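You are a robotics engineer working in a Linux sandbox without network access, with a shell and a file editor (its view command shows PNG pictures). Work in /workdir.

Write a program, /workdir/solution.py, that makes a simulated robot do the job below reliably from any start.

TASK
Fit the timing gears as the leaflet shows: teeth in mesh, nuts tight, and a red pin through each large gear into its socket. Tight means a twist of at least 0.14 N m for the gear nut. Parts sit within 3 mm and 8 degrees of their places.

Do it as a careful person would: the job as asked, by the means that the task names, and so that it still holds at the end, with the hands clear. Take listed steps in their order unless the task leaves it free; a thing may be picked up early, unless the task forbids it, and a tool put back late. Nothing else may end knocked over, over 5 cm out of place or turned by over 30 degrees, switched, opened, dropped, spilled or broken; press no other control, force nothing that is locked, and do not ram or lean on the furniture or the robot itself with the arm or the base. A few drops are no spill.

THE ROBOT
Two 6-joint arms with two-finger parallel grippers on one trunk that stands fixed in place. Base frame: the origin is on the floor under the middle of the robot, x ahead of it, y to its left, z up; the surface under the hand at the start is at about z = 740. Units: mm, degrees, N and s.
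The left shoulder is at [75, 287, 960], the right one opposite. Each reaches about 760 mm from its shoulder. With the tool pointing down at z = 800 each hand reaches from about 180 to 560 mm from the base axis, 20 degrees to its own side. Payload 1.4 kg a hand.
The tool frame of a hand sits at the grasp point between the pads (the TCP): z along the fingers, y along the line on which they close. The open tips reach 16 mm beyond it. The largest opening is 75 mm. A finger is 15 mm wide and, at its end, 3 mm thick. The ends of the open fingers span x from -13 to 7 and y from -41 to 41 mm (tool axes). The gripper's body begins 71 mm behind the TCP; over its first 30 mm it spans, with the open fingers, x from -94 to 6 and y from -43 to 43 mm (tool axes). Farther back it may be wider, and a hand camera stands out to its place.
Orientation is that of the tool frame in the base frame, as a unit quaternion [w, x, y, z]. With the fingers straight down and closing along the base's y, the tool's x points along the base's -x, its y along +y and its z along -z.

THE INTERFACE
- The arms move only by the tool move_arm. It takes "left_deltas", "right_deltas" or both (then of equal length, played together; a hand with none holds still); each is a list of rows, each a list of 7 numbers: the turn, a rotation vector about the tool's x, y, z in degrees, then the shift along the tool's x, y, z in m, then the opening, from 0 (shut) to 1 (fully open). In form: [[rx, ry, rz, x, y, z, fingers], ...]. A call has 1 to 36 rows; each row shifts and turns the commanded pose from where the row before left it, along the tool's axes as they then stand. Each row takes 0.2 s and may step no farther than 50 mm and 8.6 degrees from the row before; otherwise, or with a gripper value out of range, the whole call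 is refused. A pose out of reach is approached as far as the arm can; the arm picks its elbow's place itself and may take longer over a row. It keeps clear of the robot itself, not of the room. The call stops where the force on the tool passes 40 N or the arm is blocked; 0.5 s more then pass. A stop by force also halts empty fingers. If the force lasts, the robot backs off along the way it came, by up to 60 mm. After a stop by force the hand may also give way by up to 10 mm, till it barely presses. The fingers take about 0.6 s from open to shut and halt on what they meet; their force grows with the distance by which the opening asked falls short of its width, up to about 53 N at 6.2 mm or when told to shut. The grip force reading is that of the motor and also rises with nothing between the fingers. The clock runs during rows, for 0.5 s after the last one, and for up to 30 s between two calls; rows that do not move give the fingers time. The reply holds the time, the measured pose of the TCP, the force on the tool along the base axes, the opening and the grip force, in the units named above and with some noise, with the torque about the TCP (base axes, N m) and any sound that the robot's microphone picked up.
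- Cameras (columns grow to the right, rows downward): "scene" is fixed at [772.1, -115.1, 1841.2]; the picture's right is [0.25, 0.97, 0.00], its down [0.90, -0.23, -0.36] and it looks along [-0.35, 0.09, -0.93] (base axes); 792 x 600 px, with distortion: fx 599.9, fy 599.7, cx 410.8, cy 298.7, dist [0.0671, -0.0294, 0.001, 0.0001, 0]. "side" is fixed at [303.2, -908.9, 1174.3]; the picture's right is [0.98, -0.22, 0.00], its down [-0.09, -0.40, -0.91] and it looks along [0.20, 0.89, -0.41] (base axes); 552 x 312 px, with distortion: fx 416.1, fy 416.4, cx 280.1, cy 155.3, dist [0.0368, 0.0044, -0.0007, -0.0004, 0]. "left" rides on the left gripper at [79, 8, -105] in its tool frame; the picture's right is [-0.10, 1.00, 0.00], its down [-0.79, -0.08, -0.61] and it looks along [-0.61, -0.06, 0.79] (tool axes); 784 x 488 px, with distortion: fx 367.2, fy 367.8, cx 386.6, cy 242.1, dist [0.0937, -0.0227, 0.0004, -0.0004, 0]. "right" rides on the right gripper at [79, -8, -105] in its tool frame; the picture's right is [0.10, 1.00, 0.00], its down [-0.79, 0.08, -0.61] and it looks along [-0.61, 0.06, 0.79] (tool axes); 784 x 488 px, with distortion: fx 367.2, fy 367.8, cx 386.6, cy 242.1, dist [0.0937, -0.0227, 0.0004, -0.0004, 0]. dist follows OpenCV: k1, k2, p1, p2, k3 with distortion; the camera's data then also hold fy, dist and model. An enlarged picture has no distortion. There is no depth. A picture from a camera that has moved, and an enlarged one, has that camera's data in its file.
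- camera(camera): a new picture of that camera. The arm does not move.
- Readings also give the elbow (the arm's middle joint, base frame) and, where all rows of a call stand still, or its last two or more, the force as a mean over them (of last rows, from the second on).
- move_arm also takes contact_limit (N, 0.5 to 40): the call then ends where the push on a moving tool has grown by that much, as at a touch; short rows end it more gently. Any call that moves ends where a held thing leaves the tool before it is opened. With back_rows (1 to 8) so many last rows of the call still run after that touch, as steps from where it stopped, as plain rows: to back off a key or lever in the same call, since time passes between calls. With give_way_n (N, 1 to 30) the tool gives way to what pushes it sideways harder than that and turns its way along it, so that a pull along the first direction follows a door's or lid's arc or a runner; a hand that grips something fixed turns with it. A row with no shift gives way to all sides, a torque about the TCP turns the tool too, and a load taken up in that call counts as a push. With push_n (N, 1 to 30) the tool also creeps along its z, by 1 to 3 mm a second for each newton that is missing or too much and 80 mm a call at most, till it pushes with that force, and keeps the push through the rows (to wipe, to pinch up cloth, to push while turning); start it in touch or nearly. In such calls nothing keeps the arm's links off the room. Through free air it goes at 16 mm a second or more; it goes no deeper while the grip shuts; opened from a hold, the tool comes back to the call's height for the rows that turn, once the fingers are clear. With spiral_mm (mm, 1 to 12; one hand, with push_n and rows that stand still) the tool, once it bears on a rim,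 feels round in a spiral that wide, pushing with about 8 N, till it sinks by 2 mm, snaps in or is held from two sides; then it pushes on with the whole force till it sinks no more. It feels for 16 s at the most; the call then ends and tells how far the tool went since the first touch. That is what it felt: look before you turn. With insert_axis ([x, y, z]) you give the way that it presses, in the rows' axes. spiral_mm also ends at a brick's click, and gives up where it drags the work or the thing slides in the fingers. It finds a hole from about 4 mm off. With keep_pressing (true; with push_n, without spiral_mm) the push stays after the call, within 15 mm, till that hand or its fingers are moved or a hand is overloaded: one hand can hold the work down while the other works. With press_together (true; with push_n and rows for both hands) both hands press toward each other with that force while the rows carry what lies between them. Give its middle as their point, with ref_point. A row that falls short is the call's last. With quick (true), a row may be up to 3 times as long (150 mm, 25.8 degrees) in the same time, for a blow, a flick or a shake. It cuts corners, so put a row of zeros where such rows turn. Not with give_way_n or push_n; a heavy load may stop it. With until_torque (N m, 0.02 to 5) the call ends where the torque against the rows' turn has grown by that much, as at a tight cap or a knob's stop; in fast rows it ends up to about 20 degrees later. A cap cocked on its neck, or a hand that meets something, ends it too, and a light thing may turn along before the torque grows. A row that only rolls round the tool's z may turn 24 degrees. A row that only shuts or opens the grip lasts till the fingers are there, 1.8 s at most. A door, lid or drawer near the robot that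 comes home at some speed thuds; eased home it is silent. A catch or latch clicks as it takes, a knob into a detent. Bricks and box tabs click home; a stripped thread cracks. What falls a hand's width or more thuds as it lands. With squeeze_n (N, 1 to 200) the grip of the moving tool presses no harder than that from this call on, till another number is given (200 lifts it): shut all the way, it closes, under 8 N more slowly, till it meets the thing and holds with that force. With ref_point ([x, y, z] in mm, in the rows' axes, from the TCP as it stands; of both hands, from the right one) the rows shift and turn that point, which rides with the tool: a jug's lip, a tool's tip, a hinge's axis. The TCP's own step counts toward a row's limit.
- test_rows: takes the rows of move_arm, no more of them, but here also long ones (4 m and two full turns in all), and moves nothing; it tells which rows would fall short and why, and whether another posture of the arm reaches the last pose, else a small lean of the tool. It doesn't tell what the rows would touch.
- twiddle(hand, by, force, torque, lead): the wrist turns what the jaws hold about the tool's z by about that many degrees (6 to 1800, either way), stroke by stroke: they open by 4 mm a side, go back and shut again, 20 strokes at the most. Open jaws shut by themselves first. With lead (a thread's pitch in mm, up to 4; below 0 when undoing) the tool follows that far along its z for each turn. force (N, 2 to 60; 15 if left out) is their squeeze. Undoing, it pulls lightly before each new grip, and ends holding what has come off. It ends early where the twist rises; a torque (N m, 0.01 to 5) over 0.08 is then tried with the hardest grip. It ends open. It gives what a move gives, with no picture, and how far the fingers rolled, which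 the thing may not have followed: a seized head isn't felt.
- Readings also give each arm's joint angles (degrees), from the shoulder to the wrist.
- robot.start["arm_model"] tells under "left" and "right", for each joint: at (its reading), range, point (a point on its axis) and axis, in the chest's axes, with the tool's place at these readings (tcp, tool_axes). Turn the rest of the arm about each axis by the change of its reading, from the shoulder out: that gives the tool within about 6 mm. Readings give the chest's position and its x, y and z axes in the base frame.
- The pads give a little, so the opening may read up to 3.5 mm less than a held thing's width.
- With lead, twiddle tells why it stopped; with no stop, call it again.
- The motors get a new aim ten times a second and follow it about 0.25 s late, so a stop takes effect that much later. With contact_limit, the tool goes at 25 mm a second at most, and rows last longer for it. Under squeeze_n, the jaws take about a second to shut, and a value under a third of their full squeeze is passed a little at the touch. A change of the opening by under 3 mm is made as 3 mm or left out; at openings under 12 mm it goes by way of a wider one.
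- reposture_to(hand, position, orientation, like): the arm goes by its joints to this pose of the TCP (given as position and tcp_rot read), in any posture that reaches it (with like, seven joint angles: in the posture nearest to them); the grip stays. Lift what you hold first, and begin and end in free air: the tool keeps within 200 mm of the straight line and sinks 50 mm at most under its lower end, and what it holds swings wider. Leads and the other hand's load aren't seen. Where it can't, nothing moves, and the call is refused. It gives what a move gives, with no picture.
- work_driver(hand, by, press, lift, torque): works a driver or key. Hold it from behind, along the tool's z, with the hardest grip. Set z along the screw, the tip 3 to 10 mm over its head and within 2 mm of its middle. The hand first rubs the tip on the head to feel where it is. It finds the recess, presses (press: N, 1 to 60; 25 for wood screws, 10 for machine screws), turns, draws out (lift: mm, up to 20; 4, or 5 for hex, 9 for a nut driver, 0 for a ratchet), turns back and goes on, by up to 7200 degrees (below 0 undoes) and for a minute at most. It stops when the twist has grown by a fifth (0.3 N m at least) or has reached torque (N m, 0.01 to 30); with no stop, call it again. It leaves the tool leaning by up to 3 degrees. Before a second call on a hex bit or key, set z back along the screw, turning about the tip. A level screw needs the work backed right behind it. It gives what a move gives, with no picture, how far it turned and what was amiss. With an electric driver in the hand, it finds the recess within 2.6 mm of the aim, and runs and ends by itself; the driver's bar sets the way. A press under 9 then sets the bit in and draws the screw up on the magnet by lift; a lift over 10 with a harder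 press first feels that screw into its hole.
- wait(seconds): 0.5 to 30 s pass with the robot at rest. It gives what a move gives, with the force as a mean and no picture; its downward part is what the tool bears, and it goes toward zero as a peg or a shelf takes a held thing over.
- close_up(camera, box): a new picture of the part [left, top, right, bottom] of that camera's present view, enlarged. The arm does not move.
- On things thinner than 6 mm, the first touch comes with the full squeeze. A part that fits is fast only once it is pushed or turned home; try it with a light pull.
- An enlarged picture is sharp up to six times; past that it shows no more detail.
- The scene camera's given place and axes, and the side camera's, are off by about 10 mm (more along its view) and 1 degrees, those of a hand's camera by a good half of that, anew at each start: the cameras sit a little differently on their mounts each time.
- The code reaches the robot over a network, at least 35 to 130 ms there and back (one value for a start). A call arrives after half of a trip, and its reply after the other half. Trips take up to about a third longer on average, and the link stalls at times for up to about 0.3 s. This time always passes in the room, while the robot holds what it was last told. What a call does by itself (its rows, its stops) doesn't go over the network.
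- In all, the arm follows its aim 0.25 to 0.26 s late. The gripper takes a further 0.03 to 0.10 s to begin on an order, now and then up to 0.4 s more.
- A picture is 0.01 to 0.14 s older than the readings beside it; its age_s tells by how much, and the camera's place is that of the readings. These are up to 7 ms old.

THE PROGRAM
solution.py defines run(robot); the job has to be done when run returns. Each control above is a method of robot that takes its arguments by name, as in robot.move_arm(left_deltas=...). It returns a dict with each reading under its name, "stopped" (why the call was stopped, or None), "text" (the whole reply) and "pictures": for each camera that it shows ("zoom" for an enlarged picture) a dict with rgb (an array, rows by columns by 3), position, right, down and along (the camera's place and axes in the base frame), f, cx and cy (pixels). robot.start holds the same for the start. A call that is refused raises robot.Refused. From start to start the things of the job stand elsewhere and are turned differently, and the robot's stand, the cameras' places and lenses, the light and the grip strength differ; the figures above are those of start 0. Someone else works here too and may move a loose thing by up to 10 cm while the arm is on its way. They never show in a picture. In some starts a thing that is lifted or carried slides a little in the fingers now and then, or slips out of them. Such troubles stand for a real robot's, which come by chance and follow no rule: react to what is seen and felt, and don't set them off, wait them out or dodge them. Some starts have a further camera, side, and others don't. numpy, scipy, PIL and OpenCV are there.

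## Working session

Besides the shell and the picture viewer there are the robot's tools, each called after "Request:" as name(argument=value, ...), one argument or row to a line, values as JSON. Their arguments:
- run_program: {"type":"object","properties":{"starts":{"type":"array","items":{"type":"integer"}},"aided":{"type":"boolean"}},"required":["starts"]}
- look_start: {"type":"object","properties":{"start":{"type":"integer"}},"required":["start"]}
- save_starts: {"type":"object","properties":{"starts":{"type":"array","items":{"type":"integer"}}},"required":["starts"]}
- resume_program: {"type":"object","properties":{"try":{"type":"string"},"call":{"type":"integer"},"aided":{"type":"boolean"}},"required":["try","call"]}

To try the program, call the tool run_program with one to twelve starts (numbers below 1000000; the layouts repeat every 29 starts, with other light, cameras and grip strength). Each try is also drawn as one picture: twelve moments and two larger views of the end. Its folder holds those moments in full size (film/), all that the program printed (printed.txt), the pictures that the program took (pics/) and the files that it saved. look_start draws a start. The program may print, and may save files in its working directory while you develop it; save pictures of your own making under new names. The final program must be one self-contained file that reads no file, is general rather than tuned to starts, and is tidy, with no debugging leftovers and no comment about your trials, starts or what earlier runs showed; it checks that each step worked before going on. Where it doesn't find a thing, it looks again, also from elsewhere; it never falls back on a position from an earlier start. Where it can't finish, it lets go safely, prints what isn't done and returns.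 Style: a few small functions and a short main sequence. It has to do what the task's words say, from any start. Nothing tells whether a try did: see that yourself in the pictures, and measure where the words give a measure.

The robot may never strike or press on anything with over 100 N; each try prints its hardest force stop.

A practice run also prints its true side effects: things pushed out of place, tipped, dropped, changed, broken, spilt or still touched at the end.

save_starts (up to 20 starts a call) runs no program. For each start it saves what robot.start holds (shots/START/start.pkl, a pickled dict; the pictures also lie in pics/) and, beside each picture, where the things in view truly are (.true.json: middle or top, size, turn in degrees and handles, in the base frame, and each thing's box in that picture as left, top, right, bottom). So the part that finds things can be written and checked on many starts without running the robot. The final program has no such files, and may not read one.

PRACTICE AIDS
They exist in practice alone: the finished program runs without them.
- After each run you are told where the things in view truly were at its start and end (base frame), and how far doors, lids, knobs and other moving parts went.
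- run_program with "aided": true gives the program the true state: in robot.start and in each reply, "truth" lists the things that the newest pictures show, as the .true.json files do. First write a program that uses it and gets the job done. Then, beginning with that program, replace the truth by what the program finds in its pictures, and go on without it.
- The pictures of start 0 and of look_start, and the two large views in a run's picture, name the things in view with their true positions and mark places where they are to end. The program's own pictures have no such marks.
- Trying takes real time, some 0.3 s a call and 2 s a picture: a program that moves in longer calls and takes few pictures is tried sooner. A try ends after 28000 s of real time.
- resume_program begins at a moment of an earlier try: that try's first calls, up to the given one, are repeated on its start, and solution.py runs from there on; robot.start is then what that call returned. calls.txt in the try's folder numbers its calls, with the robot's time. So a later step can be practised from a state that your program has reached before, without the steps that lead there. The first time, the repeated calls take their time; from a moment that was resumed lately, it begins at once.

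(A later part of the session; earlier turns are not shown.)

```bash
cd /workdir/runs/; sed -n '/===== 1 /,/^\[37[0-9] /p' 020_start0/log.txt | grep -v 'case \(left\|right\) 0.[6-9]' | cut -c1-190 | sed -n '1,210p'
```

```text
[51 t62]  ===== 1 fit_bush real 64 cpu 8
[51 t62]  > bring  bush 
[51 t62]   plan_move left pick (334.8 81.0 26.8 y-30.0 t164.0) goal (494.8 30.7 17.6 y0.4 t0.0) tool (491.6 32.5 44.4 y-29.6 t164.0) direct True
[54 t76]   inspect left bush@(338.7 78.1 -0.1 y0.0 t0.0) 0.83
[54 t76]   plan_move left pick (335.5 79.9 26.7 y-30.0 t164.0) goal (494.8 30.7 17.6 y0.4 t0.0) tool (491.6 32.5 44.4 y-29.6 t164.0) direct True
[56 t77]   inspect left bush@(338.7 78.2 -0.2 y-0.0 t0.0) 0.82
[58 t78]   inspect left bush@(339.0 77.9 -0.2 y-0.0 t0.1) 0.81
[60 t82]   grasp_part width 22.5 off [ 0.67 -0.22  1.17  0.1   0.08 -0.04]
[62 t83]   held 0.80 moved [-1.72 -0.01 -1.12  0.16 -0.16 -0.05]
[64 t86]   held 0.86 moved [ 0.   -0.01 -0.01 -0.   -0.02  0.  ]
[65 t86]  > enter  left (494.8 30.7 17.6 y0.4 t0.0) 62.00 1.50
[67 t87]   held 0.86 moved [ 0.01  0.   -0.01  0.02  0.03 -0.01]
[68 t87]   height_seen off [1.58 0.84] z 66.8 tilt [ 0.12 -0.14] yaw 0.4
[70 t90]   press 1.5 True at (-2.1 1.2 51.1 y0.0 t1.0) F [0.8, -0.2, 0.7]
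[70 t90]  > enter  left (494.8 30.7 17.6 y0.4 t0.0) 42.10 1.00
[72 t91]   held 0.91 moved [ 0.06  0.   -0.1  -0.06  0.    0.02]
[73 t91]   height_seen off [ 0.66 -0.11] z 47.3 tilt [-0.2  -0.04] yaw -0.1
[76 t94]   press 1.5 True at (-1.8 0.7 41.1 y-0.0 t0.3) F [-1.6, 1.2, 4.3]
[77 t94]   held 0.89 moved [-0.07 -0.01  0.06 -0.02 -0.42  0.01]
[78 t94]   height_seen off [-2.07  1.45] z 41.2 tilt [-0.14  0.  ] yaw 0.0
[78 t94]   > feel_in left
[80 t101]    !! the left tool went since the first touch: [3.0, -1.8, -24.6] / stopped in row 3 (left hand): it sank and bears again, or is held from two sides; the commanded pose is now the
[81 t101]   held 0.85 moved [ 0.13  0.   -0.21  0.01  0.09 -0.  ]
[82 t101]   height_seen off [ 0.75 -0.4 ] z 17.0 tilt [-0.33  0.36] yaw 0.0
[82 t101]  > drive_home  left (494.8 30.7 17.6 y0.4 t0.0)
[83 t102]   press 1.5 True at (1.0 -0.6 17.3 y0.1 t0.3) F [-0.7, 1.0, 1.5]
[84 t102]   held 0.82 moved [-0.07 -0.    0.09  0.   -0.05 -0.  ]
[85 t102]   height_seen off [ 0.88 -0.39] z 16.9 tilt [-0.29  0.24] yaw 0.1
[85 t102]  > leave  left bush 
[90 t107]   inspect left bush@(495.3 30.6 16.8 y0.5 t0.2) 0.79 case:(0.5 -0.1 16.8 y0.1 t0.2)
[90 t107]  ===== 2 fit_gear cam real 116 cpu 10
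[90 t107]  > bring  large gear 
[90 t107]   plan_move left pick (510.2 258.1 30.3 y-8.9 t164.0) goal (520.4 102.8 17.6 y66.6 t0.0) tool (516.8 103.0 47.9 y-3.4 t164.0) direct True
[92 t110]   inspect left large gear@(514.8 259.2 -0.0 y60.9 t0.0) 0.94
[92 t110]   plan_move left pick (511.2 259.7 30.3 y-9.1 t164.0) goal (520.4 102.8 17.6 y66.6 t0.0) tool (516.8 103.0 47.9 y-3.4 t164.0) direct True
[94 t111]   inspect left large gear@(514.8 259.5 0.0 y61.0 t0.0) 0.95
[96 t113]   inspect left large gear@(515.1 259.3 0.0 y61.0 t0.1) 0.94
[98 t116]   grasp_part width 29.2 off [ 0.99 -0.2  -0.53  0.14  0.2   0.05]
[100 t118]   held 0.87 moved [-1.27  0.07  0.47 -0.16 -0.1  -0.06]
[102 t121]   held 0.82 moved [-0.02  0.01  0.03  0.02  0.01 -0.02]
[103 t121]  > enter  left (520.4 102.8 17.6 y66.6 t0.0) 62.00 1.50
[105 t122]   held 0.81 moved [ 0.02 -0.01  0.   -0.    0.02 -0.  ]
[106 t122]   height_seen off [-1.5   1.36] z 66.7 tilt [ 0.61 -0.23] yaw 0.1
[108 t125]   press 1.5 True at (22.1 73.7 43.2 y66.2 t1.9) F [0.1, -0.7, 0.1]
[108 t125]  > enter  left (520.4 102.8 17.6 y66.6 t0.0) 42.10 1.00
[110 t126]   held 0.90 moved [-0.18  0.02 -0.08 -0.27 -2.   -0.57]
[111 t126]   height_seen off [-2.26  2.04] z 42.2 tilt [-0.95 -0.55] yaw 0.6
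[117 t132]   press 1.5 True at (26.6 72.1 28.8 y66.4 t0.4) F [1.2, 0.0, -3.9]
[117 t132]  > drive_home  left (520.4 102.8 17.6 y66.6 t0.0)
[118 t134]   press 1.5 True at (26.5 72.0 17.9 y66.3 t0.4) F [2.6, -2.0, 2.9]
[119 t134]   held 0.89 moved [-0.07 -0.02 -0.36 -0.   -0.45 -1.62]
[120 t134]   height_seen off [0.22 0.23] z 17.5 tilt [-0.07  0.14] yaw 1.5
[120 t134]  > leave  left cam 
[125 t138]   inspect left large gear@(520.5 103.1 17.4 y68.3 t0.1) 0.87 case:(26.2 72.2 17.4 y67.9 t0.1)
[128 t140]  inspect left large gear@(520.5 103.0 17.2 y68.3 t0.1) 0.92 case:(26.2 72.1 17.2 y67.9 t0.1)
[128 t140]  see_gears timing [np.float64(1.7)]
[128 t140]  ===== 3 fit_gear idler real 158 cpu 12
[128 t140]  > bring  idler gear 
[128 t140]   plan_move left pick (462.4 500.8 30.3 y26.8 t164.0) goal (494.8 30.7 17.6 y-60.0 t0.0) tool (492.0 33.1 47.9 y-40.0 t164.0) direct True
[130 t145]   inspect left idler gear@(466.7 506.7 0.1 y6.4 t0.0) 0.86
[130 t145]   plan_move left pick (463.5 505.1 30.4 y26.4 t164.0) goal (494.8 30.7 17.6 y-60.0 t0.0) tool (492.0 33.1 47.9 y-40.0 t164.0) direct True
[132 t146]   inspect left idler gear@(465.9 507.6 0.2 y6.6 t0.0) 0.86
[134 t147]   inspect left idler gear@(466.0 507.8 0.3 y6.7 t0.1) 0.86
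[138 t152]   grasp_part width 32.8 off [ 0.71  0.27  0.66 -0.16 -0.13 -0.07]
[140 t154]   held 0.89 moved [-1.42 -0.01 -1.49  0.03 -0.19  0.15]
[142 t158]   held 0.86 moved [-0.04 -0.01  0.08  0.01 -0.03  0.03]
[143 t158]  > enter  left (494.8 30.7 17.6 y-60.0 t0.0) 62.00 1.50
[145 t160]   held 0.87 moved [ 0.01  0.01 -0.04 -0.    0.02 -0.01]
[146 t160]   height_seen off [1.19 3.02] z 67.2 tilt [ 0.01 -0.26] yaw 0.2
[148 t162]   press 1.5 True at (-5.3 3.4 43.2 y-60.3 t2.1) F [-0.3, 1.3, -0.9]
[148 t162]  > enter  left (494.8 30.7 17.6 y-60.0 t0.0) 42.10 1.00
[150 t163]   held 0.90 moved [-0.02 -0.01 -0.03  0.02 -0.57  0.05]
[151 t163]   height_seen off [-1.84  2.73] z 42.8 tilt [ 0.09 -0.  ] yaw 0.0
[155 t168]   press 1.5 True at (-1.8 1.6 40.1 y-60.4 t0.8) F [-0.4, 0.0, 4.0]
[156 t168]   held 0.90 moved [-0.18  0.   -0.06  0.51 -3.15  0.57]
[157 t168]   height_seen off [-1.05  1.3 ] z 40.6 tilt [-1.73  1.82] yaw -0.7
[157 t168]   > feel_in left
[159 t186]    !! the left tool went since the first touch: [1.6, -1.1, -7.0]
[160 t186]   held 0.92 moved [ 0.05  0.01 -0.03  0.02 -0.18  0.03]
[161 t186]   height_seen off [ 0.79 -0.37] z 33.7 tilt [-2.26  3.35] yaw -1.2
[161 t186]  > drive_home  left (494.8 30.7 17.6 y-60.0 t0.0)
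[162 t188]   press 1.5 True at (0.7 0.2 30.0 y-60.6 t0.5) F [-2.3, 1.4, 10.2]
[163 t188]   held 0.89 moved [-0.02 -0.01  0.03 -0.   -0.02  0.  ]
[164 t188]   height_seen off [ 0.71 -0.19] z 30.8 tilt [0.33 0.21] yaw -0.4
[165 t192]   press 2 True at (1.2 0.1 25.4 y-60.9 t0.4) F [-2.5, -0.9, 8.6]
[166 t192]   held 0.92 moved [ 0.01 -0.01  0.   -0.05 -0.02  0.  ]
[167 t192]   height_seen off [ 1.09 -0.04] z 25.5 tilt [ 0.24 -0.04] yaw -0.6
[168 t197]   press 3 True at (1.3 0.2 18.6 y-60.8 t0.2) F [-4.1, 0.4, 6.2]
[169 t197]   held 0.91 moved [ 0.02  0.01 -0.05  0.02 -0.02  0.  ]
[170 t197]   height_seen off [ 1.13 -0.03] z 18.6 tilt [0.12 0.05] yaw -0.6
[170 t197]  > leave  left idler 
[175 t201]   inspect left idler gear@(495.4 30.8 18.2 y-61.0 t0.2) 0.88 case:(0.7 0.1 18.2 y-61.3 t0.2)
[179 t204]  inspect left large gear@(520.8 103.2 17.0 y70.8 t0.1) 0.91 case:(26.5 72.3 17.0 y70.4 t0.1)
[180 t204]  inspect left idler gear@(495.3 30.9 18.2 y-61.0 t0.2) 0.86 case:(0.5 0.1 18.2 y-61.4 t0.2)
[180 t204]  see_gears timing [np.float64(4.1)]
[180 t204]  ===== 4 fit_gear pump real 265 cpu 15
[180 t204]  > bring  large gear 
[180 t204]   plan_move right pick (602.1 -204.9 30.2 y5.5 t156.0) goal (521.3 -41.0 17.6 y-70.4 t0.0) tool (517.9 -45.1 47.8 y49.6 t156.0) direct True
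[183 t217]   inspect right large gear@(610.0 -207.1 -0.1 y-114.5 t0.0) 0.86
[183 t217]   plan_move right pick (604.6 -207.6 30.1 y5.5 t156.0) goal (521.3 -41.0 17.6 y-70.4 t0.0) tool (517.9 -45.1 47.8 y49.6 t156.0) direct True
[185 t218]   inspect right large gear@(609.6 -206.3 -0.1 y-114.4 t0.1) 0.86
[187 t221]   inspect right large gear@(609.0 -204.9 -0.1 y-114.5 t0.1) 0.88
[190 t225]   grasp_part width 29.5 off [-0.5  -0.48 -0.13  0.32  0.22 -0.12]
[192 t227]   held 0.86 moved [ 0.45 -0.01  0.02  0.2  -0.11 -0.07]
[194 t230]   held 0.85 moved [ 0.04  0.   -0.1  -0.03 -0.   -0.02]
[195 t230]  > enter  right (521.3 -41.0 17.6 y-70.4 t0.0) 62.00 1.50
[197 t232]   held 0.85 moved [ 0.01 -0.    0.01  0.02  0.01 -0.01]
[198 t232]   height_seen off [-3.16 -0.17] z 67.4 tilt [1.22 0.24] yaw -0.2
[202 t236]   press 1.5 True at (22.4 -74.5 42.1 y-70.6 t1.8) F [0.7, 0.9, 0.7]
[202 t236]  > enter  right (521.3 -41.0 17.6 y-70.4 t0.0) 42.10 1.00
[204 t237]   held 0.84 moved [-0.13 -0.01  0.02  0.09 -1.74  0.04]
[205 t237]   height_seen off [-2.49 -0.36] z 42.4 tilt [ 0.2  -0.83] yaw 0.0
[210 t242]   press 1.5 True at (26.2 -72.2 23.6 y-70.7 t0.9) F [1.5, 1.1, -4.0]
[210 t242]  > drive_home  right (521.3 -41.0 17.6 y-70.4 t0.0)
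[211 t244]   press 1.5 True at (26.1 -72.0 17.4 y-70.7 t0.8) F [-0.3, 0.5, 2.7]
[212 t244]   held 0.83 moved [-0.07  0.   -0.15  0.23 -0.53 -0.09]
[213 t244]   height_seen off [-0.19 -0.05] z 17.9 tilt [ 0.43 -0.02] yaw -0.1
[213 t244]  > leave  right pump 
[218 t248]   inspect right large gear@(521.3 -40.9 17.4 y-70.4 t0.3) 0.83 case:(26.1 -71.8 17.4 y-70.8 t0.3)
[221 t250]  inspect right large gear@(520.7 103.3 17.3 y70.6 t0.1) 0.83 case:(26.4 72.4 17.3 y70.3 t0.1)
[222 t250]  inspect right idler gear@(495.4 31.0 18.3 y-61.0 t0.1) 0.90 case:(0.6 0.3 18.3 y-61.4 t0.1)
[223 t250]  inspect right large gear@(521.4 -41.1 17.1 y-70.4 t0.2) 0.80 case:(26.1 -72.0 17.1 y-70.8 t0.2)
[223 t250]  see_gears timing [np.float64(4.0), np.float64(1.9)]
[223 t250]  ===== 5 fit_gear crank real 310 cpu 18
[223 t250]  > bring  crank gear 
[223 t250]   plan_move left pick (355.3 401.6 30.1 y39.5 t172.0) goal (439.2 30.4 17.6 y-53.0 t0.0) tool (437.4 30.8 47.7 y-13.0 t172.0) direct True
[226 t262]   inspect left crank gear@(357.1 408.0 0.0 y-0.6 t0.0) 0.88
[226 t262]   plan_move left pick (355.7 406.9 30.1 y39.4 t172.0) goal (439.2 30.4 17.6 y-53.0 t0.0) tool (437.4 30.8 47.7 y-13.0 t172.0) direct True
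[228 t263]   inspect left crank gear@(356.8 407.5 0.1 y-0.6 t0.0) 0.88
[230 t265]   inspect left crank gear@(357.5 407.8 0.1 y-0.6 t0.0) 0.74
[237 t272]   grasp_part width 28.5 off [-0.75  1.94 -0.15 -1.47 -0.51 -0.13]
[239 t274]   held 0.83 moved [ 0.3   0.02 -0.6   0.81  0.21  0.96]
[241 t278]   held 0.71 moved [-0.05 -0.02  0.06  0.23 -0.09  0.13]
[242 t278]  > enter  left (439.2 30.4 17.6 y-53.0 t0.0) 62.00 1.50
[244 t279]   held 0.69 moved [ 0.11  0.01 -0.16 -0.02  0.06  0.06]
[244 t279]   held 0.69 moved [ 0.11  0.01 -0.17 -0.02  0.06  0.06]
[245 t279]   height_seen off [4.15 0.55] z 63.9 tilt [-0.17 -1.03] yaw 0.2
[251 t285]   press 1.5 True at (-56.5 3.3 54.7 y-53.1 t2.0) F [-0.7, 0.7, -1.4]
[251 t285]  > enter  left (439.2 30.4 17.6 y-53.0 t0.0) 42.10 1.00
[253 t286]   held 0.66 moved [-0.04 -0.01  0.09 -0.13 -0.05 -0.  ]
[253 t286]   held 0.66 moved [-0.04 -0.01  0.09 -0.14 -0.05 -0.01]
[254 t286]   height_seen off [1.13 2.99] z 48.2 tilt [ 0.07 -1.55] yaw 0.4
[260 t292]   press 1.5 True at (-56.5 3.0 42.1 y-53.0 t1.4) F [1.3, 0.8, 5.4]
[261 t292]   held 0.67 moved [-0.01 -0.   -0.05  0.13 -1.08  0.34]
[261 t292]   held 0.68 moved [-0.02 -0.01 -0.05  0.16 -1.1   0.36]
[262 t292]   height_seen off [-0.35  3.18] z 42.0 tilt [-0.97 -1.13] yaw 0.0
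[262 t292]   > feel_in left
[264 t311]    !! the left tool went since the first touch: [0.3, -2.5, -13.9] / stopped in row 3 (left hand): it sank and bears again, or is held from two sides; the commanded pose is now th
[265 t311]   held 0.70 moved [ 0.02  0.02 -0.06  0.08 -0.35  0.27]
[265 t311]   held 0.70 moved [ 0.02  0.02 -0.07  0.1  -0.35  0.29]
[266 t311]   height_seen off [0.57 0.4 ] z 28.6 tilt [-2.64 -1.38] yaw -0.9
[266 t311]  > drive_home  left (439.2 30.4 17.6 y-53.0 t0.0)
[267 t313]   press 1.5 True at (-56.4 -1.6 17.7 y-52.8 t1.2) F [0.2, 0.4, -0.1]
[268 t313]   held 0.72 moved [-0.06 -0.03  0.11  0.05  0.13  0.08]
[269 t313]   height_seen off [0.46 0.19] z 17.7 tilt [-0.68 -1.31] yaw 0.6
[269 t313]  > leave  left crank 
[274 t318]   inspect left crank gear@(439.4 30.2 17.3 y-52.6 t0.1) 0.72 case:(-55.4 -0.1 17.3 y-53.0 t0.1)
[277 t320]  inspect left large gear@(521.0 103.6 17.0 y70.8 t0.1) 0.92 case:(26.8 72.7 17.0 y70.4 t0.1)
[278 t320]  inspect left idler gear@(495.7 31.2 18.1 y-60.9 t0.2) 0.93 case:(0.9 0.5 18.1 y-61.3 t0.2)
[279 t320]  inspect left large gear@(521.7 -41.1 17.0 y-70.4 t0.0) 0.86 case:(26.4 -72.0 17.0 y-70.8 t0.0)
[279 t320]  see_gears timing [np.float64(4.2), np.float64(2.0)]
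[279 t320]  ===== 6 fit_washer cam real 402 cpu 20
[279 t320]  > bring  washer 
[279 t320]   plan_move left pick (475.9 -178.7 25.2 y-50.0 t143.9) goal (520.4 102.8 47.1 y30.4 t0.0) tool (513.0 105.4 61.1 y-19.6 t145.0) direct True
[281 t323]   inspect left washer@(482.2 -185.7 10.4 y0.0 t1.5) 0.79
[281 t323]   plan_move right pick (474.8 -187.4 24.5 y10.0 t145.7) goal (520.4 102.8 47.1 y30.4 t0.0) tool (514.4 97.8 61.1 y40.4 t145.0) direct True
[284 t337]   inspect right washer@(482.8 -185.8 9.8 y0.0 t1.5) 0.81
[286 t339]   inspect right washer@(482.3 -185.2 10.5 y0.0 t1.1) 0.73
[288 t342]   grasp_part width 26.5 off [ 0.78 -0.5   0.19 -0.11  0.28  0.28]
[290 t344]   held 0.91 moved [-1.28  0.11  0.03  0.12 -0.72 -0.08]
[292 t347]   held 0.87 moved [-0.25  0.12  0.37  0.06 -0.11 -0.04]
[293 t347]  > enter  right (520.4 102.8 47.1 y30.4 t0.0) 62.00 1.00
[295 t349]   held 0.92 moved [-0.21  0.03  0.29 -0.01 -0.11  0.01]
[296 t349]   height_seen off [-0.3   1.22] z 66.7 tilt [ 0.2  -0.15] yaw 0.1
[302 t355]   press 1.5 True at (25.8 72.3 60.7 y30.0 t0.5) F [-1.0, -0.3, 5.1]
[303 t355]   held 0.84 moved [-0.06  0.03  0.02  0.33 -2.66 -0.22]
[304 t355]   height_seen off [ 0.44 -0.2 ] z 60.7 tilt [-2.5  -1.91] yaw -0.1
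[304 t355]   > feel_in right
[306 t375]    !! the right tool went since the first touch: [-0.2, 0.1, 0.0]
[307 t375]   held 0.73 moved [-0.05 -0.    0.11  0.02  0.24 -0.01]
[308 t375]   height_seen off [3.06 2.28] z 44.9 tilt [-3.68 -2.76] yaw -0.9
[309 t377]  press 0.5 True at (28.3 74.7 44.3 y30.6 t1.2) F [-2.4, -3.0, 4.0]
[309 t377]  > leave  right cam washer 
[314 t381]   poor fit 0.34 (520.4 102.8 42.1 y31.0 t0.0)
[314 t381]   TROUBLE in inspect the washer is not where it should be
[314 t381]  FAILED the washer is not where it should be
[314 t381]  > free_hands 
[316 t390]  > search 
[316 t390]   > survey 
[317 t390]    inspect scene pin@(412.5 -140.3 -0.0 y0.0 t0.0) 0.88
[318 t390]    inspect scene pin@(715.8 -418.5 -0.0 y-8.5 t0.0) 0.81
[319 t390]    inspect scene washer@(520.9 103.1 42.1 y31.0 t0.6) 0.72 case:(26.7 72.2 42.1 y30.6 t0.6)
[320 t390]    inspect scene washer@(482.5 -352.0 11.2 y0.0 t2.9) 0.88
[321 t390]    inspect scene washer@(481.9 -240.3 11.4 y0.0 t2.7) 0.88
[322 t390]    inspect scene washer@(482.2 -296.1 11.4 y0.0 t2.7) 0.90
[323 t390]    inspect scene nut@(424.3 -286.2 -0.0 y52.7 t0.0) 0.80
[324 t390]    inspect scene nut@(376.2 -185.9 -0.0 y50.7 t0.0) 0.83
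[325 t390]    inspect scene nut@(443.4 -403.8 -0.0 y51.6 t0.0) 0.80
[326 t390]    inspect scene nut@(718.8 -203.0 -0.0 y12.7 t0.0) 0.73
[334 t390]   survey missing [] clutter 438 places 168 shades [np.float64(1.59), np.float64(0.67)]
[334 t390]  > bring  washer 
[334 t390]   plan_move left pick (517.5 104.1 56.9 y-19.0 t164.2) goal (520.4 102.8 47.1 y30.4 t0.0) tool (517.0 104.0 61.9 y-19.6 t164.0) direct True
[337 t402]   inspect left washer@(522.9 103.9 41.1 y30.9 t1.9) 0.65 case:(28.7 73.0 41.1 y30.5 t1.9)
[337 t402]   plan_move left pick (519.8 103.7 56.0 y0.9 t165.8) goal (520.4 102.8 47.1 y10.4 t0.0) tool (517.0 104.0 61.9 y-19.6 t164.0) direct True
[339 t404]   inspect left washer@(522.1 104.0 40.7 y30.9 t0.1) 0.67 case:(27.9 73.1 40.7 y30.6 t0.1)
[341 t405]   inspect left washer@(522.4 103.4 41.2 y30.9 t1.7) 0.68 case:(28.2 72.5 41.2 y30.5 t1.7)
[344 t409]   grasp_part width 28.8 off [ 0.44  0.38 -0.15 -0.21  0.27  0.2 ]
[346 t410]   held 0.74 moved [-0.05  0.06  0.66 -0.06 -1.22  0.02]
[349 t413]   held 0.52 moved [ 0.54  0.08 -0.19 -0.03 -1.4   0.01]
[349 t413]   held 0.51 moved [ 0.71  0.09 -0.47 -0.13 -1.23  0.03]
```

```bash
cd /workdir/runs/; awk -F'[][ ]' '$2>=138 && $2<=180' 020_start5/log.txt | grep -v 'inspect scene' | cut -c1-220
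```

```text
[139 t145]   inspect left idler gear@(317.2 373.2 0.0 y0.7 t0.2) 0.90
[141 t146]   poor fit 0.01 (317.2 373.2 0.0 y0.7 t0.2)
[141 t146]   TROUBLE in inspect the idler gear is not where it should be
[141 t146]  FAILED the idler gear is not where it should be
[141 t146]  > free_hands 
[143 t152]  > search 
[143 t152]   > survey 
[145 t152]    poor fit 0.04 (317.2 373.2 0.0 y0.7 t0.2)
[145 t152]    TROUBLE in inspect the idler gear is not where it should be
[165 t152]   survey missing [] clutter 583 places 123 shades [np.float64(0.52), np.float64(1.83)]
[165 t152]  > bring  idler gear 
[165 t152]   plan_move left pick (253.1 405.0 30.3 y39.2 t164.0) goal (433.4 -48.2 17.6 y-87.7 t0.0) tool (431.0 -45.5 47.9 y-47.7 t164.0) direct True
[167 t160]   inspect left idler gear@(255.0 414.0 0.2 y-1.4 t0.1) 0.90
[167 t160]   plan_move left pick (252.2 411.7 30.5 y38.6 t164.0) goal (433.4 -48.2 17.6 y-87.7 t0.0) tool (431.0 -45.5 47.9 y-47.7 t164.0) direct True
[169 t161]   inspect left idler gear@(254.2 413.8 0.2 y-1.1 t0.2) 0.89
[171 t162]   inspect left idler gear@(255.2 414.4 0.3 y-1.1 t0.3) 0.91
[172 t164]   !! left hand out of reach, approached as far as the arm can: row 2 (row 2: the arm would meet the robot's body; short by 6.0 mm and 0.0 degrees)
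[173 t164]   !! left hand out of reach, approached as far as the arm can: row 1 (row 1: the arm would meet the robot's body; short by 8.0 mm and 1.0 degrees)
[174 t165]   !! left hand out of reach, approached as far as the arm can: row 1 (row 1: the arm would meet the robot's body; short by 8.0 mm and 1.0 degrees)
[175 t166]   !! left hand out of reach, approached as far as the arm can: row 1 (row 1: the arm would meet the robot's body; short by 9.0 mm and 1.0 degrees)
[176 t167]   !! left hand out of reach, approached as far as the arm can: row 1 (row 1: the arm would meet the robot's body; short by 8.0 mm and 1.0 degrees)
[177 t167]   !! left hand out of reach, approached as far as the arm can: row 1 (row 1: the arm would meet the robot's body; short by 7.0 mm and 1.0 degrees)
[178 t169]   TROUBLE in check_grip the idler gear is not in the grip
[178 t169]  FAILED the idler gear is not in the grip
[178 t169]  > free_hands 
```

```bash
cd /workdir && wc -l src/*.py && cat src/a_geom.py src/b_shape.py src/c_parts.py
```

```text
   81 src/a_geom.py
   69 src/b_shape.py
  120 src/c_parts.py
  140 src/d_vision.py
   51 src/e_camera.py
  204 src/f_arm.py
  210 src/g_survey.py
  157 src/h_plan.py
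  264 src/i_skills.py
  193 src/j_steps.py
 1489 total
import itertools
from contextlib import suppress

import cv2
import numpy as np
from scipy.linalg import block_diag
from scipy.spatial.transform import Rotation

# Lengths are in mm and angles in degrees. The world frame is the base frame, raised to the table top.
TABLE = 740.0
X, Y, Z = np.eye(3)
inv, norm = np.linalg.inv, np.linalg.norm


class Trouble(Exception):
    """A step has not worked."""


# ---------------------------------------------------------------- geometry

def rot(axis, angle=1.0):
    return cv2.Rodrigues(np.radians(angle) * np.asarray(axis, float))[0]


def pose(R=np.eye(3), p=(0, 0, 0)):
    T = np.eye(4)
    T[:3, :3], T[:3, 3] = R, p
    return T


def shift(p):
    return pose(p=p)


def upright(p, yaw=0.0):
    return pose(rot(Z, yaw), p)


def nudge(v):
    """The motion with shift v[:3] and rotation vector v[3:]."""
    return pose(rot(v[3:]), v[:3])


def twist(T):
    """The inverse of nudge."""
    return np.r_[T[:3, 3], np.degrees(cv2.Rodrigues(T[:3, :3].copy())[0].ravel())]


def apply(T, points):
    return np.asarray(points) @ T[:3, :3].T + T[:3, 3]


def polar(r, angle, z=0.0):
    a = np.radians(angle)
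    return np.stack(np.broadcast_arrays(r * np.cos(a), r * np.sin(a), z), -1)


def bearing(v):
    return np.degrees(np.arctan2(v[1], v[0]))


def wrap(angle, period=360.0):
    return (angle + period / 2) % period - period / 2


def yaw_of(T):
    return bearing(T[:3, 1]) - 90


def tilt_of(T):
    return np.degrees(np.arccos(np.clip(T[..., 2, 2], -1, 1)))


def about(point, R):
    return pose(R, point - R @ point)


def slope(function, x):
    """How the pose function(x) moves, in its own frame, with each element of x."""
    back = inv(function(x))
    return np.stack([twist(back @ function(x + 0.02 * e)) / 0.02 for e in np.eye(len(x))], 1)


# ---------------------------------------------------------------- shapes

class Shape:
    """The edges of a thing, and the upright rings (x, y, inner r, outer r, low z, high z) that it fills."""

    def __init__(self):
        self.points, self.tangents = np.zeros((0, 3)), np.zeros((0, 3))
        self.walls, self.rings = np.zeros((0, 6)), np.zeros((0, 6))

    def add(self, points, tangents):
        self.points, self.tangents = np.vstack([self.points, points]), np.vstack([self.tangents, tangents])
        return self

    def circle(self, r, z, at=(0, 0), count=32):
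        angles = (np.arange(count) + 0.5) * 360 / count
        return self.add(polar(r, angles, z) + [*at, 0], polar(1, angles + 90))

    def path(self, corners, spacing):
        corners = np.asarray(corners, float)
        for a, b in zip(corners, corners[1:]):
            count = max(1, round(norm(b - a) / spacing))
            steps = (np.arange(count)[:, None] + 0.5) / count
            self.add(a + steps * (b - a), np.tile((b - a) / norm(b - a), (count, 1)))
        return self

    def solid(self, inner, outer, low, high, at=(0, 0)):
        self.rings = np.vstack([self.rings, [*at, inner or -1, outer, low, high]])
        return self

    def lathe(self, profile, bore=0, at=(0, 0), smooth=()):
        """A turned body; its (r, z) profile has a sharp edge at each corner that is not listed as smooth."""
        for k, (r, z) in enumerate(profile):
            if k not in smooth:
                self.circle(r, z, at)
        for (r0, z0), (r1, z1) in zip(profile, profile[1:]):
            if z1 > z0:
                self.solid(bore, min(r0, r1), z0, z1, at)
            if z1 > z0 + 3:
                self.walls = np.vstack([self.walls, [*at, r0, z0, r1, z1]])
        return self

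    def edges(self, eye):
        """The sharp edges, and the outlines that the round walls show to this eye."""
        points, tangents = [self.points], [self.tangents]
        steps = np.arange(1, 7)[:, None] / 7
        for x, y, r0, z0, r1, z1 in self.walls:
            ray = eye[:2] - (x, y)
            level = r0 + (r1 - r0) * (eye[2] - z0) / (z1 - z0)
            half = np.degrees(np.arccos(np.clip(level / norm(ray), -1, 1)))
            for angle in (bearing(ray) - half, bearing(ray) + half):
                low, high = polar(r0, angle, z0), polar(r1, angle, z1)
                points.append(low + steps * (high - low) + [x, y, 0])
                tangents.append(np.tile((high - low) / norm(high - low), (6, 1)))
        return np.vstack(points), np.vstack(tangents)


def hidden(points, eye, rings, slack=0.15):
    """Which of the points the rings hide from the eye."""
    x, y, inner, outer, low, high = rings.T
    ray = eye - points
    rise = np.where(abs(ray[:, 2:]) < 1e-6, 1e-6, ray[:, 2:])
    a, b = (np.clip((z - points[:, 2:]) / rise, 0, 1) for z in (low + slack, high - slack))
    enter, leave = np.minimum(a, b), np.maximum(a, b)
    px, py, dx, dy = points[:, :1] - x, points[:, 1:2] - y, ray[:, :1], ray[:, 1:2]
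    nearest = np.clip(-(px * dx + py * dy) / (dx * dx + dy * dy + 1e-9), enter, leave)
    r0, r1, r2 = (np.hypot(px + t * dx, py + t * dy) for t in (nearest, enter, leave))
    return ((leave > enter) & (r0 < outer - slack) & (np.maximum(r1, r2) > inner + slack)).any(1)


# ---------------------------------------------------------------- the case, the parts and the hand

# Places on the case are given from the idler's stud.
STUDS = {'cam': (26.1, 71.9), 'idler': (0, 0), 'pump': (26.1, -71.9), 'crank': (-55.6, 0)}
SOCKETS = {'cam': (36.95, 96.55), 'pump': (34.1, -97.6)}
LUGS = [(-97, -6.9), (-25.7, 105.3), (27, 134.8), (66, 120.5), (87.1, -84.9), (47.7, -131), (-12, -120.9)]
FLOOR, SOCKET_TOP, BOSS, SHOULDER, NUT_SEAT, THREAD_START, STUD_TIP = 8.1, 16.2, 17.6, 42.1, 46.2, 55.5, 62.0
FACE, HUB_TOP, PIN_CIRCLE, NUT_TOP, RACK_TOP, THREAD_PITCH = 11.0, 24.0, 27.0, 12.65, 12.0, 1.5


def case_shape():
    shape = Shape()
    for at in STUDS.values():
        shape.lathe([(15.9, FLOOR), (14.4, BOSS), (8.9, BOSS), (8.9, 40.2), (7.5, SHOULDER), (4.9, SHOULDER),
                     (4.9, 61), (3.95, STUD_TIP)], at=at, smooth=(5, 6))
    for at in SOCKETS.values():
        shape.lathe([(7.8, FLOOR), (7.8, SOCKET_TOP)], 4.1, at).circle(4.1, SOCKET_TOP, at)
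    for at in LUGS:
        shape.circle(7, 17, at, 16).circle(3.1, 16.2, at, 12).solid(4, 7, 0, 17, at)
    half = np.vstack([polar(59.2, np.arange(10, 131, 20), 16.6) + [*STUDS['cam'], 0],
                      polar(38, np.array([150, 170]), 16.6) + [*STUDS['crank'], 0]])
    return shape.path(np.vstack([half, half[::-1] * [1, -1, 1], half[:1]]), 3.5)


def gear_shape(teeth, hub, bore):
    """A tooth lies on the x axis."""
    shape = Shape().lathe([(hub, FACE), (hub, 23.15), (hub - 0.82, HUB_TOP)], bore)
    shape.circle(bore + 1.2, HUB_TOP).circle(bore, 22.7)
    radii = np.array([-3.95, 0, 3, 3, 0, -3.95]) + 1.5 * teeth
    tooth = np.degrees(np.array([-2.35, -2.06, -0.68, 0.68, 2.06, 2.35]) / radii)
    corners = polar(np.tile(radii, teeth), (np.arange(teeth)[:, None] * 360 / teeth + tooth).ravel(), FACE)
    return shape.path(np.vstack([corners, corners[:1]]), 2.5).solid(bore, radii[0], 0, FACE)


def nut_shape():
    """A flat faces along the y axis."""
    shape = Shape().circle(10.25, 1.1).circle(5.18, NUT_TOP).solid(5, 8.5, 0, NUT_TOP)
    corners = polar(9.815, np.arange(7) * 60, NUT_TOP)
    for corner in corners[:6]:
        shape.path([corner - 10 * Z, corner], 2.5)
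    return shape.path(corners, 1.5)


class Kind:
    """A kind of part, standing on its frame's origin."""

    def __init__(self, name, count, shape, bulk, face, width, pinch, weight, period=0.0):
        self.name, self.count, self.shape, self.weight = name, count, shape, weight
        self.bulk = bulk  # the cylinders (radius, top) that hold it
        self.radius, self.height = np.max(bulk, 0)
        self.face = face  # the height of the edges that tell it from above
        self.width, self.pinch = width, pinch  # its width, and the fingertips' height, in a grip
        self.period = period  # the least turn after which its outline is the same; 0 if it is round


def gear_kind(name, count, teeth, hub, bore):
    bulk = [(1.5 * teeth + 3, FACE), (hub, HUB_TOP)]
    return Kind(name, count, gear_shape(teeth, hub, bore), bulk, FACE, 2 * hub, 13.5, teeth ** 2 / 175, 360 / teeth)


CASE = case_shape()
LARGE = gear_kind('large gear', 2, 28, 14.95, 9.15)
LARGE.shape.circle(7.42, FACE, (PIN_CIRCLE, 0)).circle(4.3, FACE, (PIN_CIRCLE, 0))
IDLER = gear_kind('idler gear', 1, 23, 16.93, 12.15)
CRANK = gear_kind('crank gear', 1, 14, 14.95, 9.15)
BUSH = Kind('bush', 1, Shape().lathe([(11.93, 0.6), (11.93, 23.15), (11.15, 24)], 9.2).circle(9.97, 24),
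            [(12, 24)], 24, 24, 10, 0.4)
WASHER = Kind('washer', 4, Shape().lathe([(13.97, 0), (13.97, 3.9)], 5.6).circle(6.36, 3.9),
              [(14, 4)], 3.9, 28, -2, 0.15)
NUT = Kind('nut', 4, nut_shape(), [(10, 13)], NUT_TOP, 17, 4, 0.2, 60)
PIN = Kind('pin', 2, Shape().lathe([(3.9, 0), (3.9, 25), (7, 25), (7, 50), (5.55, 52)], smooth=(1,)),
           [(7, 52)], 52, 14, 38, 0.2)
KINDS = LARGE, IDLER, CRANK, PIN, BUSH, WASHER, NUT
GEARS = {'cam': LARGE, 'idler': IDLER, 'pump': LARGE, 'crank': CRANK}

# A finger's cross-sections: z, rear x and thickness. Its front lies at FINGER_FRONT.
FINGER = [(16, -6.3, 3), (-11, -30, 7.6), (-26, -48, 13.6), (-42, -75, 21), (-60, -94, 29)]
FINGER_FRONT = 5.1


def finger_outline(opening):
    shape = Shape()
    for side in (1, -1):
        pad = [(-27, 0.3, -8), (-7.3, 0, 15)], [(-5.3, 0, 16), (4.1, 0, 16)]
        back = [(FINGER_FRONT, thickness, z) for z, _, thickness in FINGER[:3]]
        for line in (*pad, back, [(FINGER_FRONT, 0.3, 16), (FINGER_FRONT, 2.2, 16)]):
            shape.path((np.array(line) + [0, opening / 2, 0]) * [1, side, 1], 1.0)
    return shape


def finger_blocks(opening):
    """The corners of the convex blocks that the two fingers are made of."""
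    rims = np.array([[(FINGER_FRONT, 0, z), (FINGER_FRONT, thickness, z), (rear, 3, z), (rear, 0, z)]
                     for z, rear, thickness in FINGER]) + [0, opening / 2, 0]
    return [np.vstack(pair) * [1, side, 1] for side in (1, -1) for pair in zip(rims, rims[1:])]


class Part:
    """A part at its pose T. Its shade is its brightness beside the table's."""

    def __init__(self, kind, T):
        self.kind, self.T, self.shade = kind, T, 1.0

    def middle(self):
        return apply(self.T, self.kind.height / 2 * Z)

    def hulls(self):
        """Points on the rims of the cylinders that hold the part, in its own frame."""
        return [np.vstack([polar(radius, np.arange(0, 360, 20), z) for z in (0, top)]) for radius, top in self.kind.bulk]

    def rings(self):
        """Upright cylinders that hold the part."""
        rings = []
        for hull in self.hulls():
            points = apply(self.T, hull)
            middle = points.mean(0)[:2]
            rings.append([*middle, -1, norm(points[:, :2] - middle, axis=1).max(), min(points[:, 2]), max(points[:, 2])])
        return rings
```

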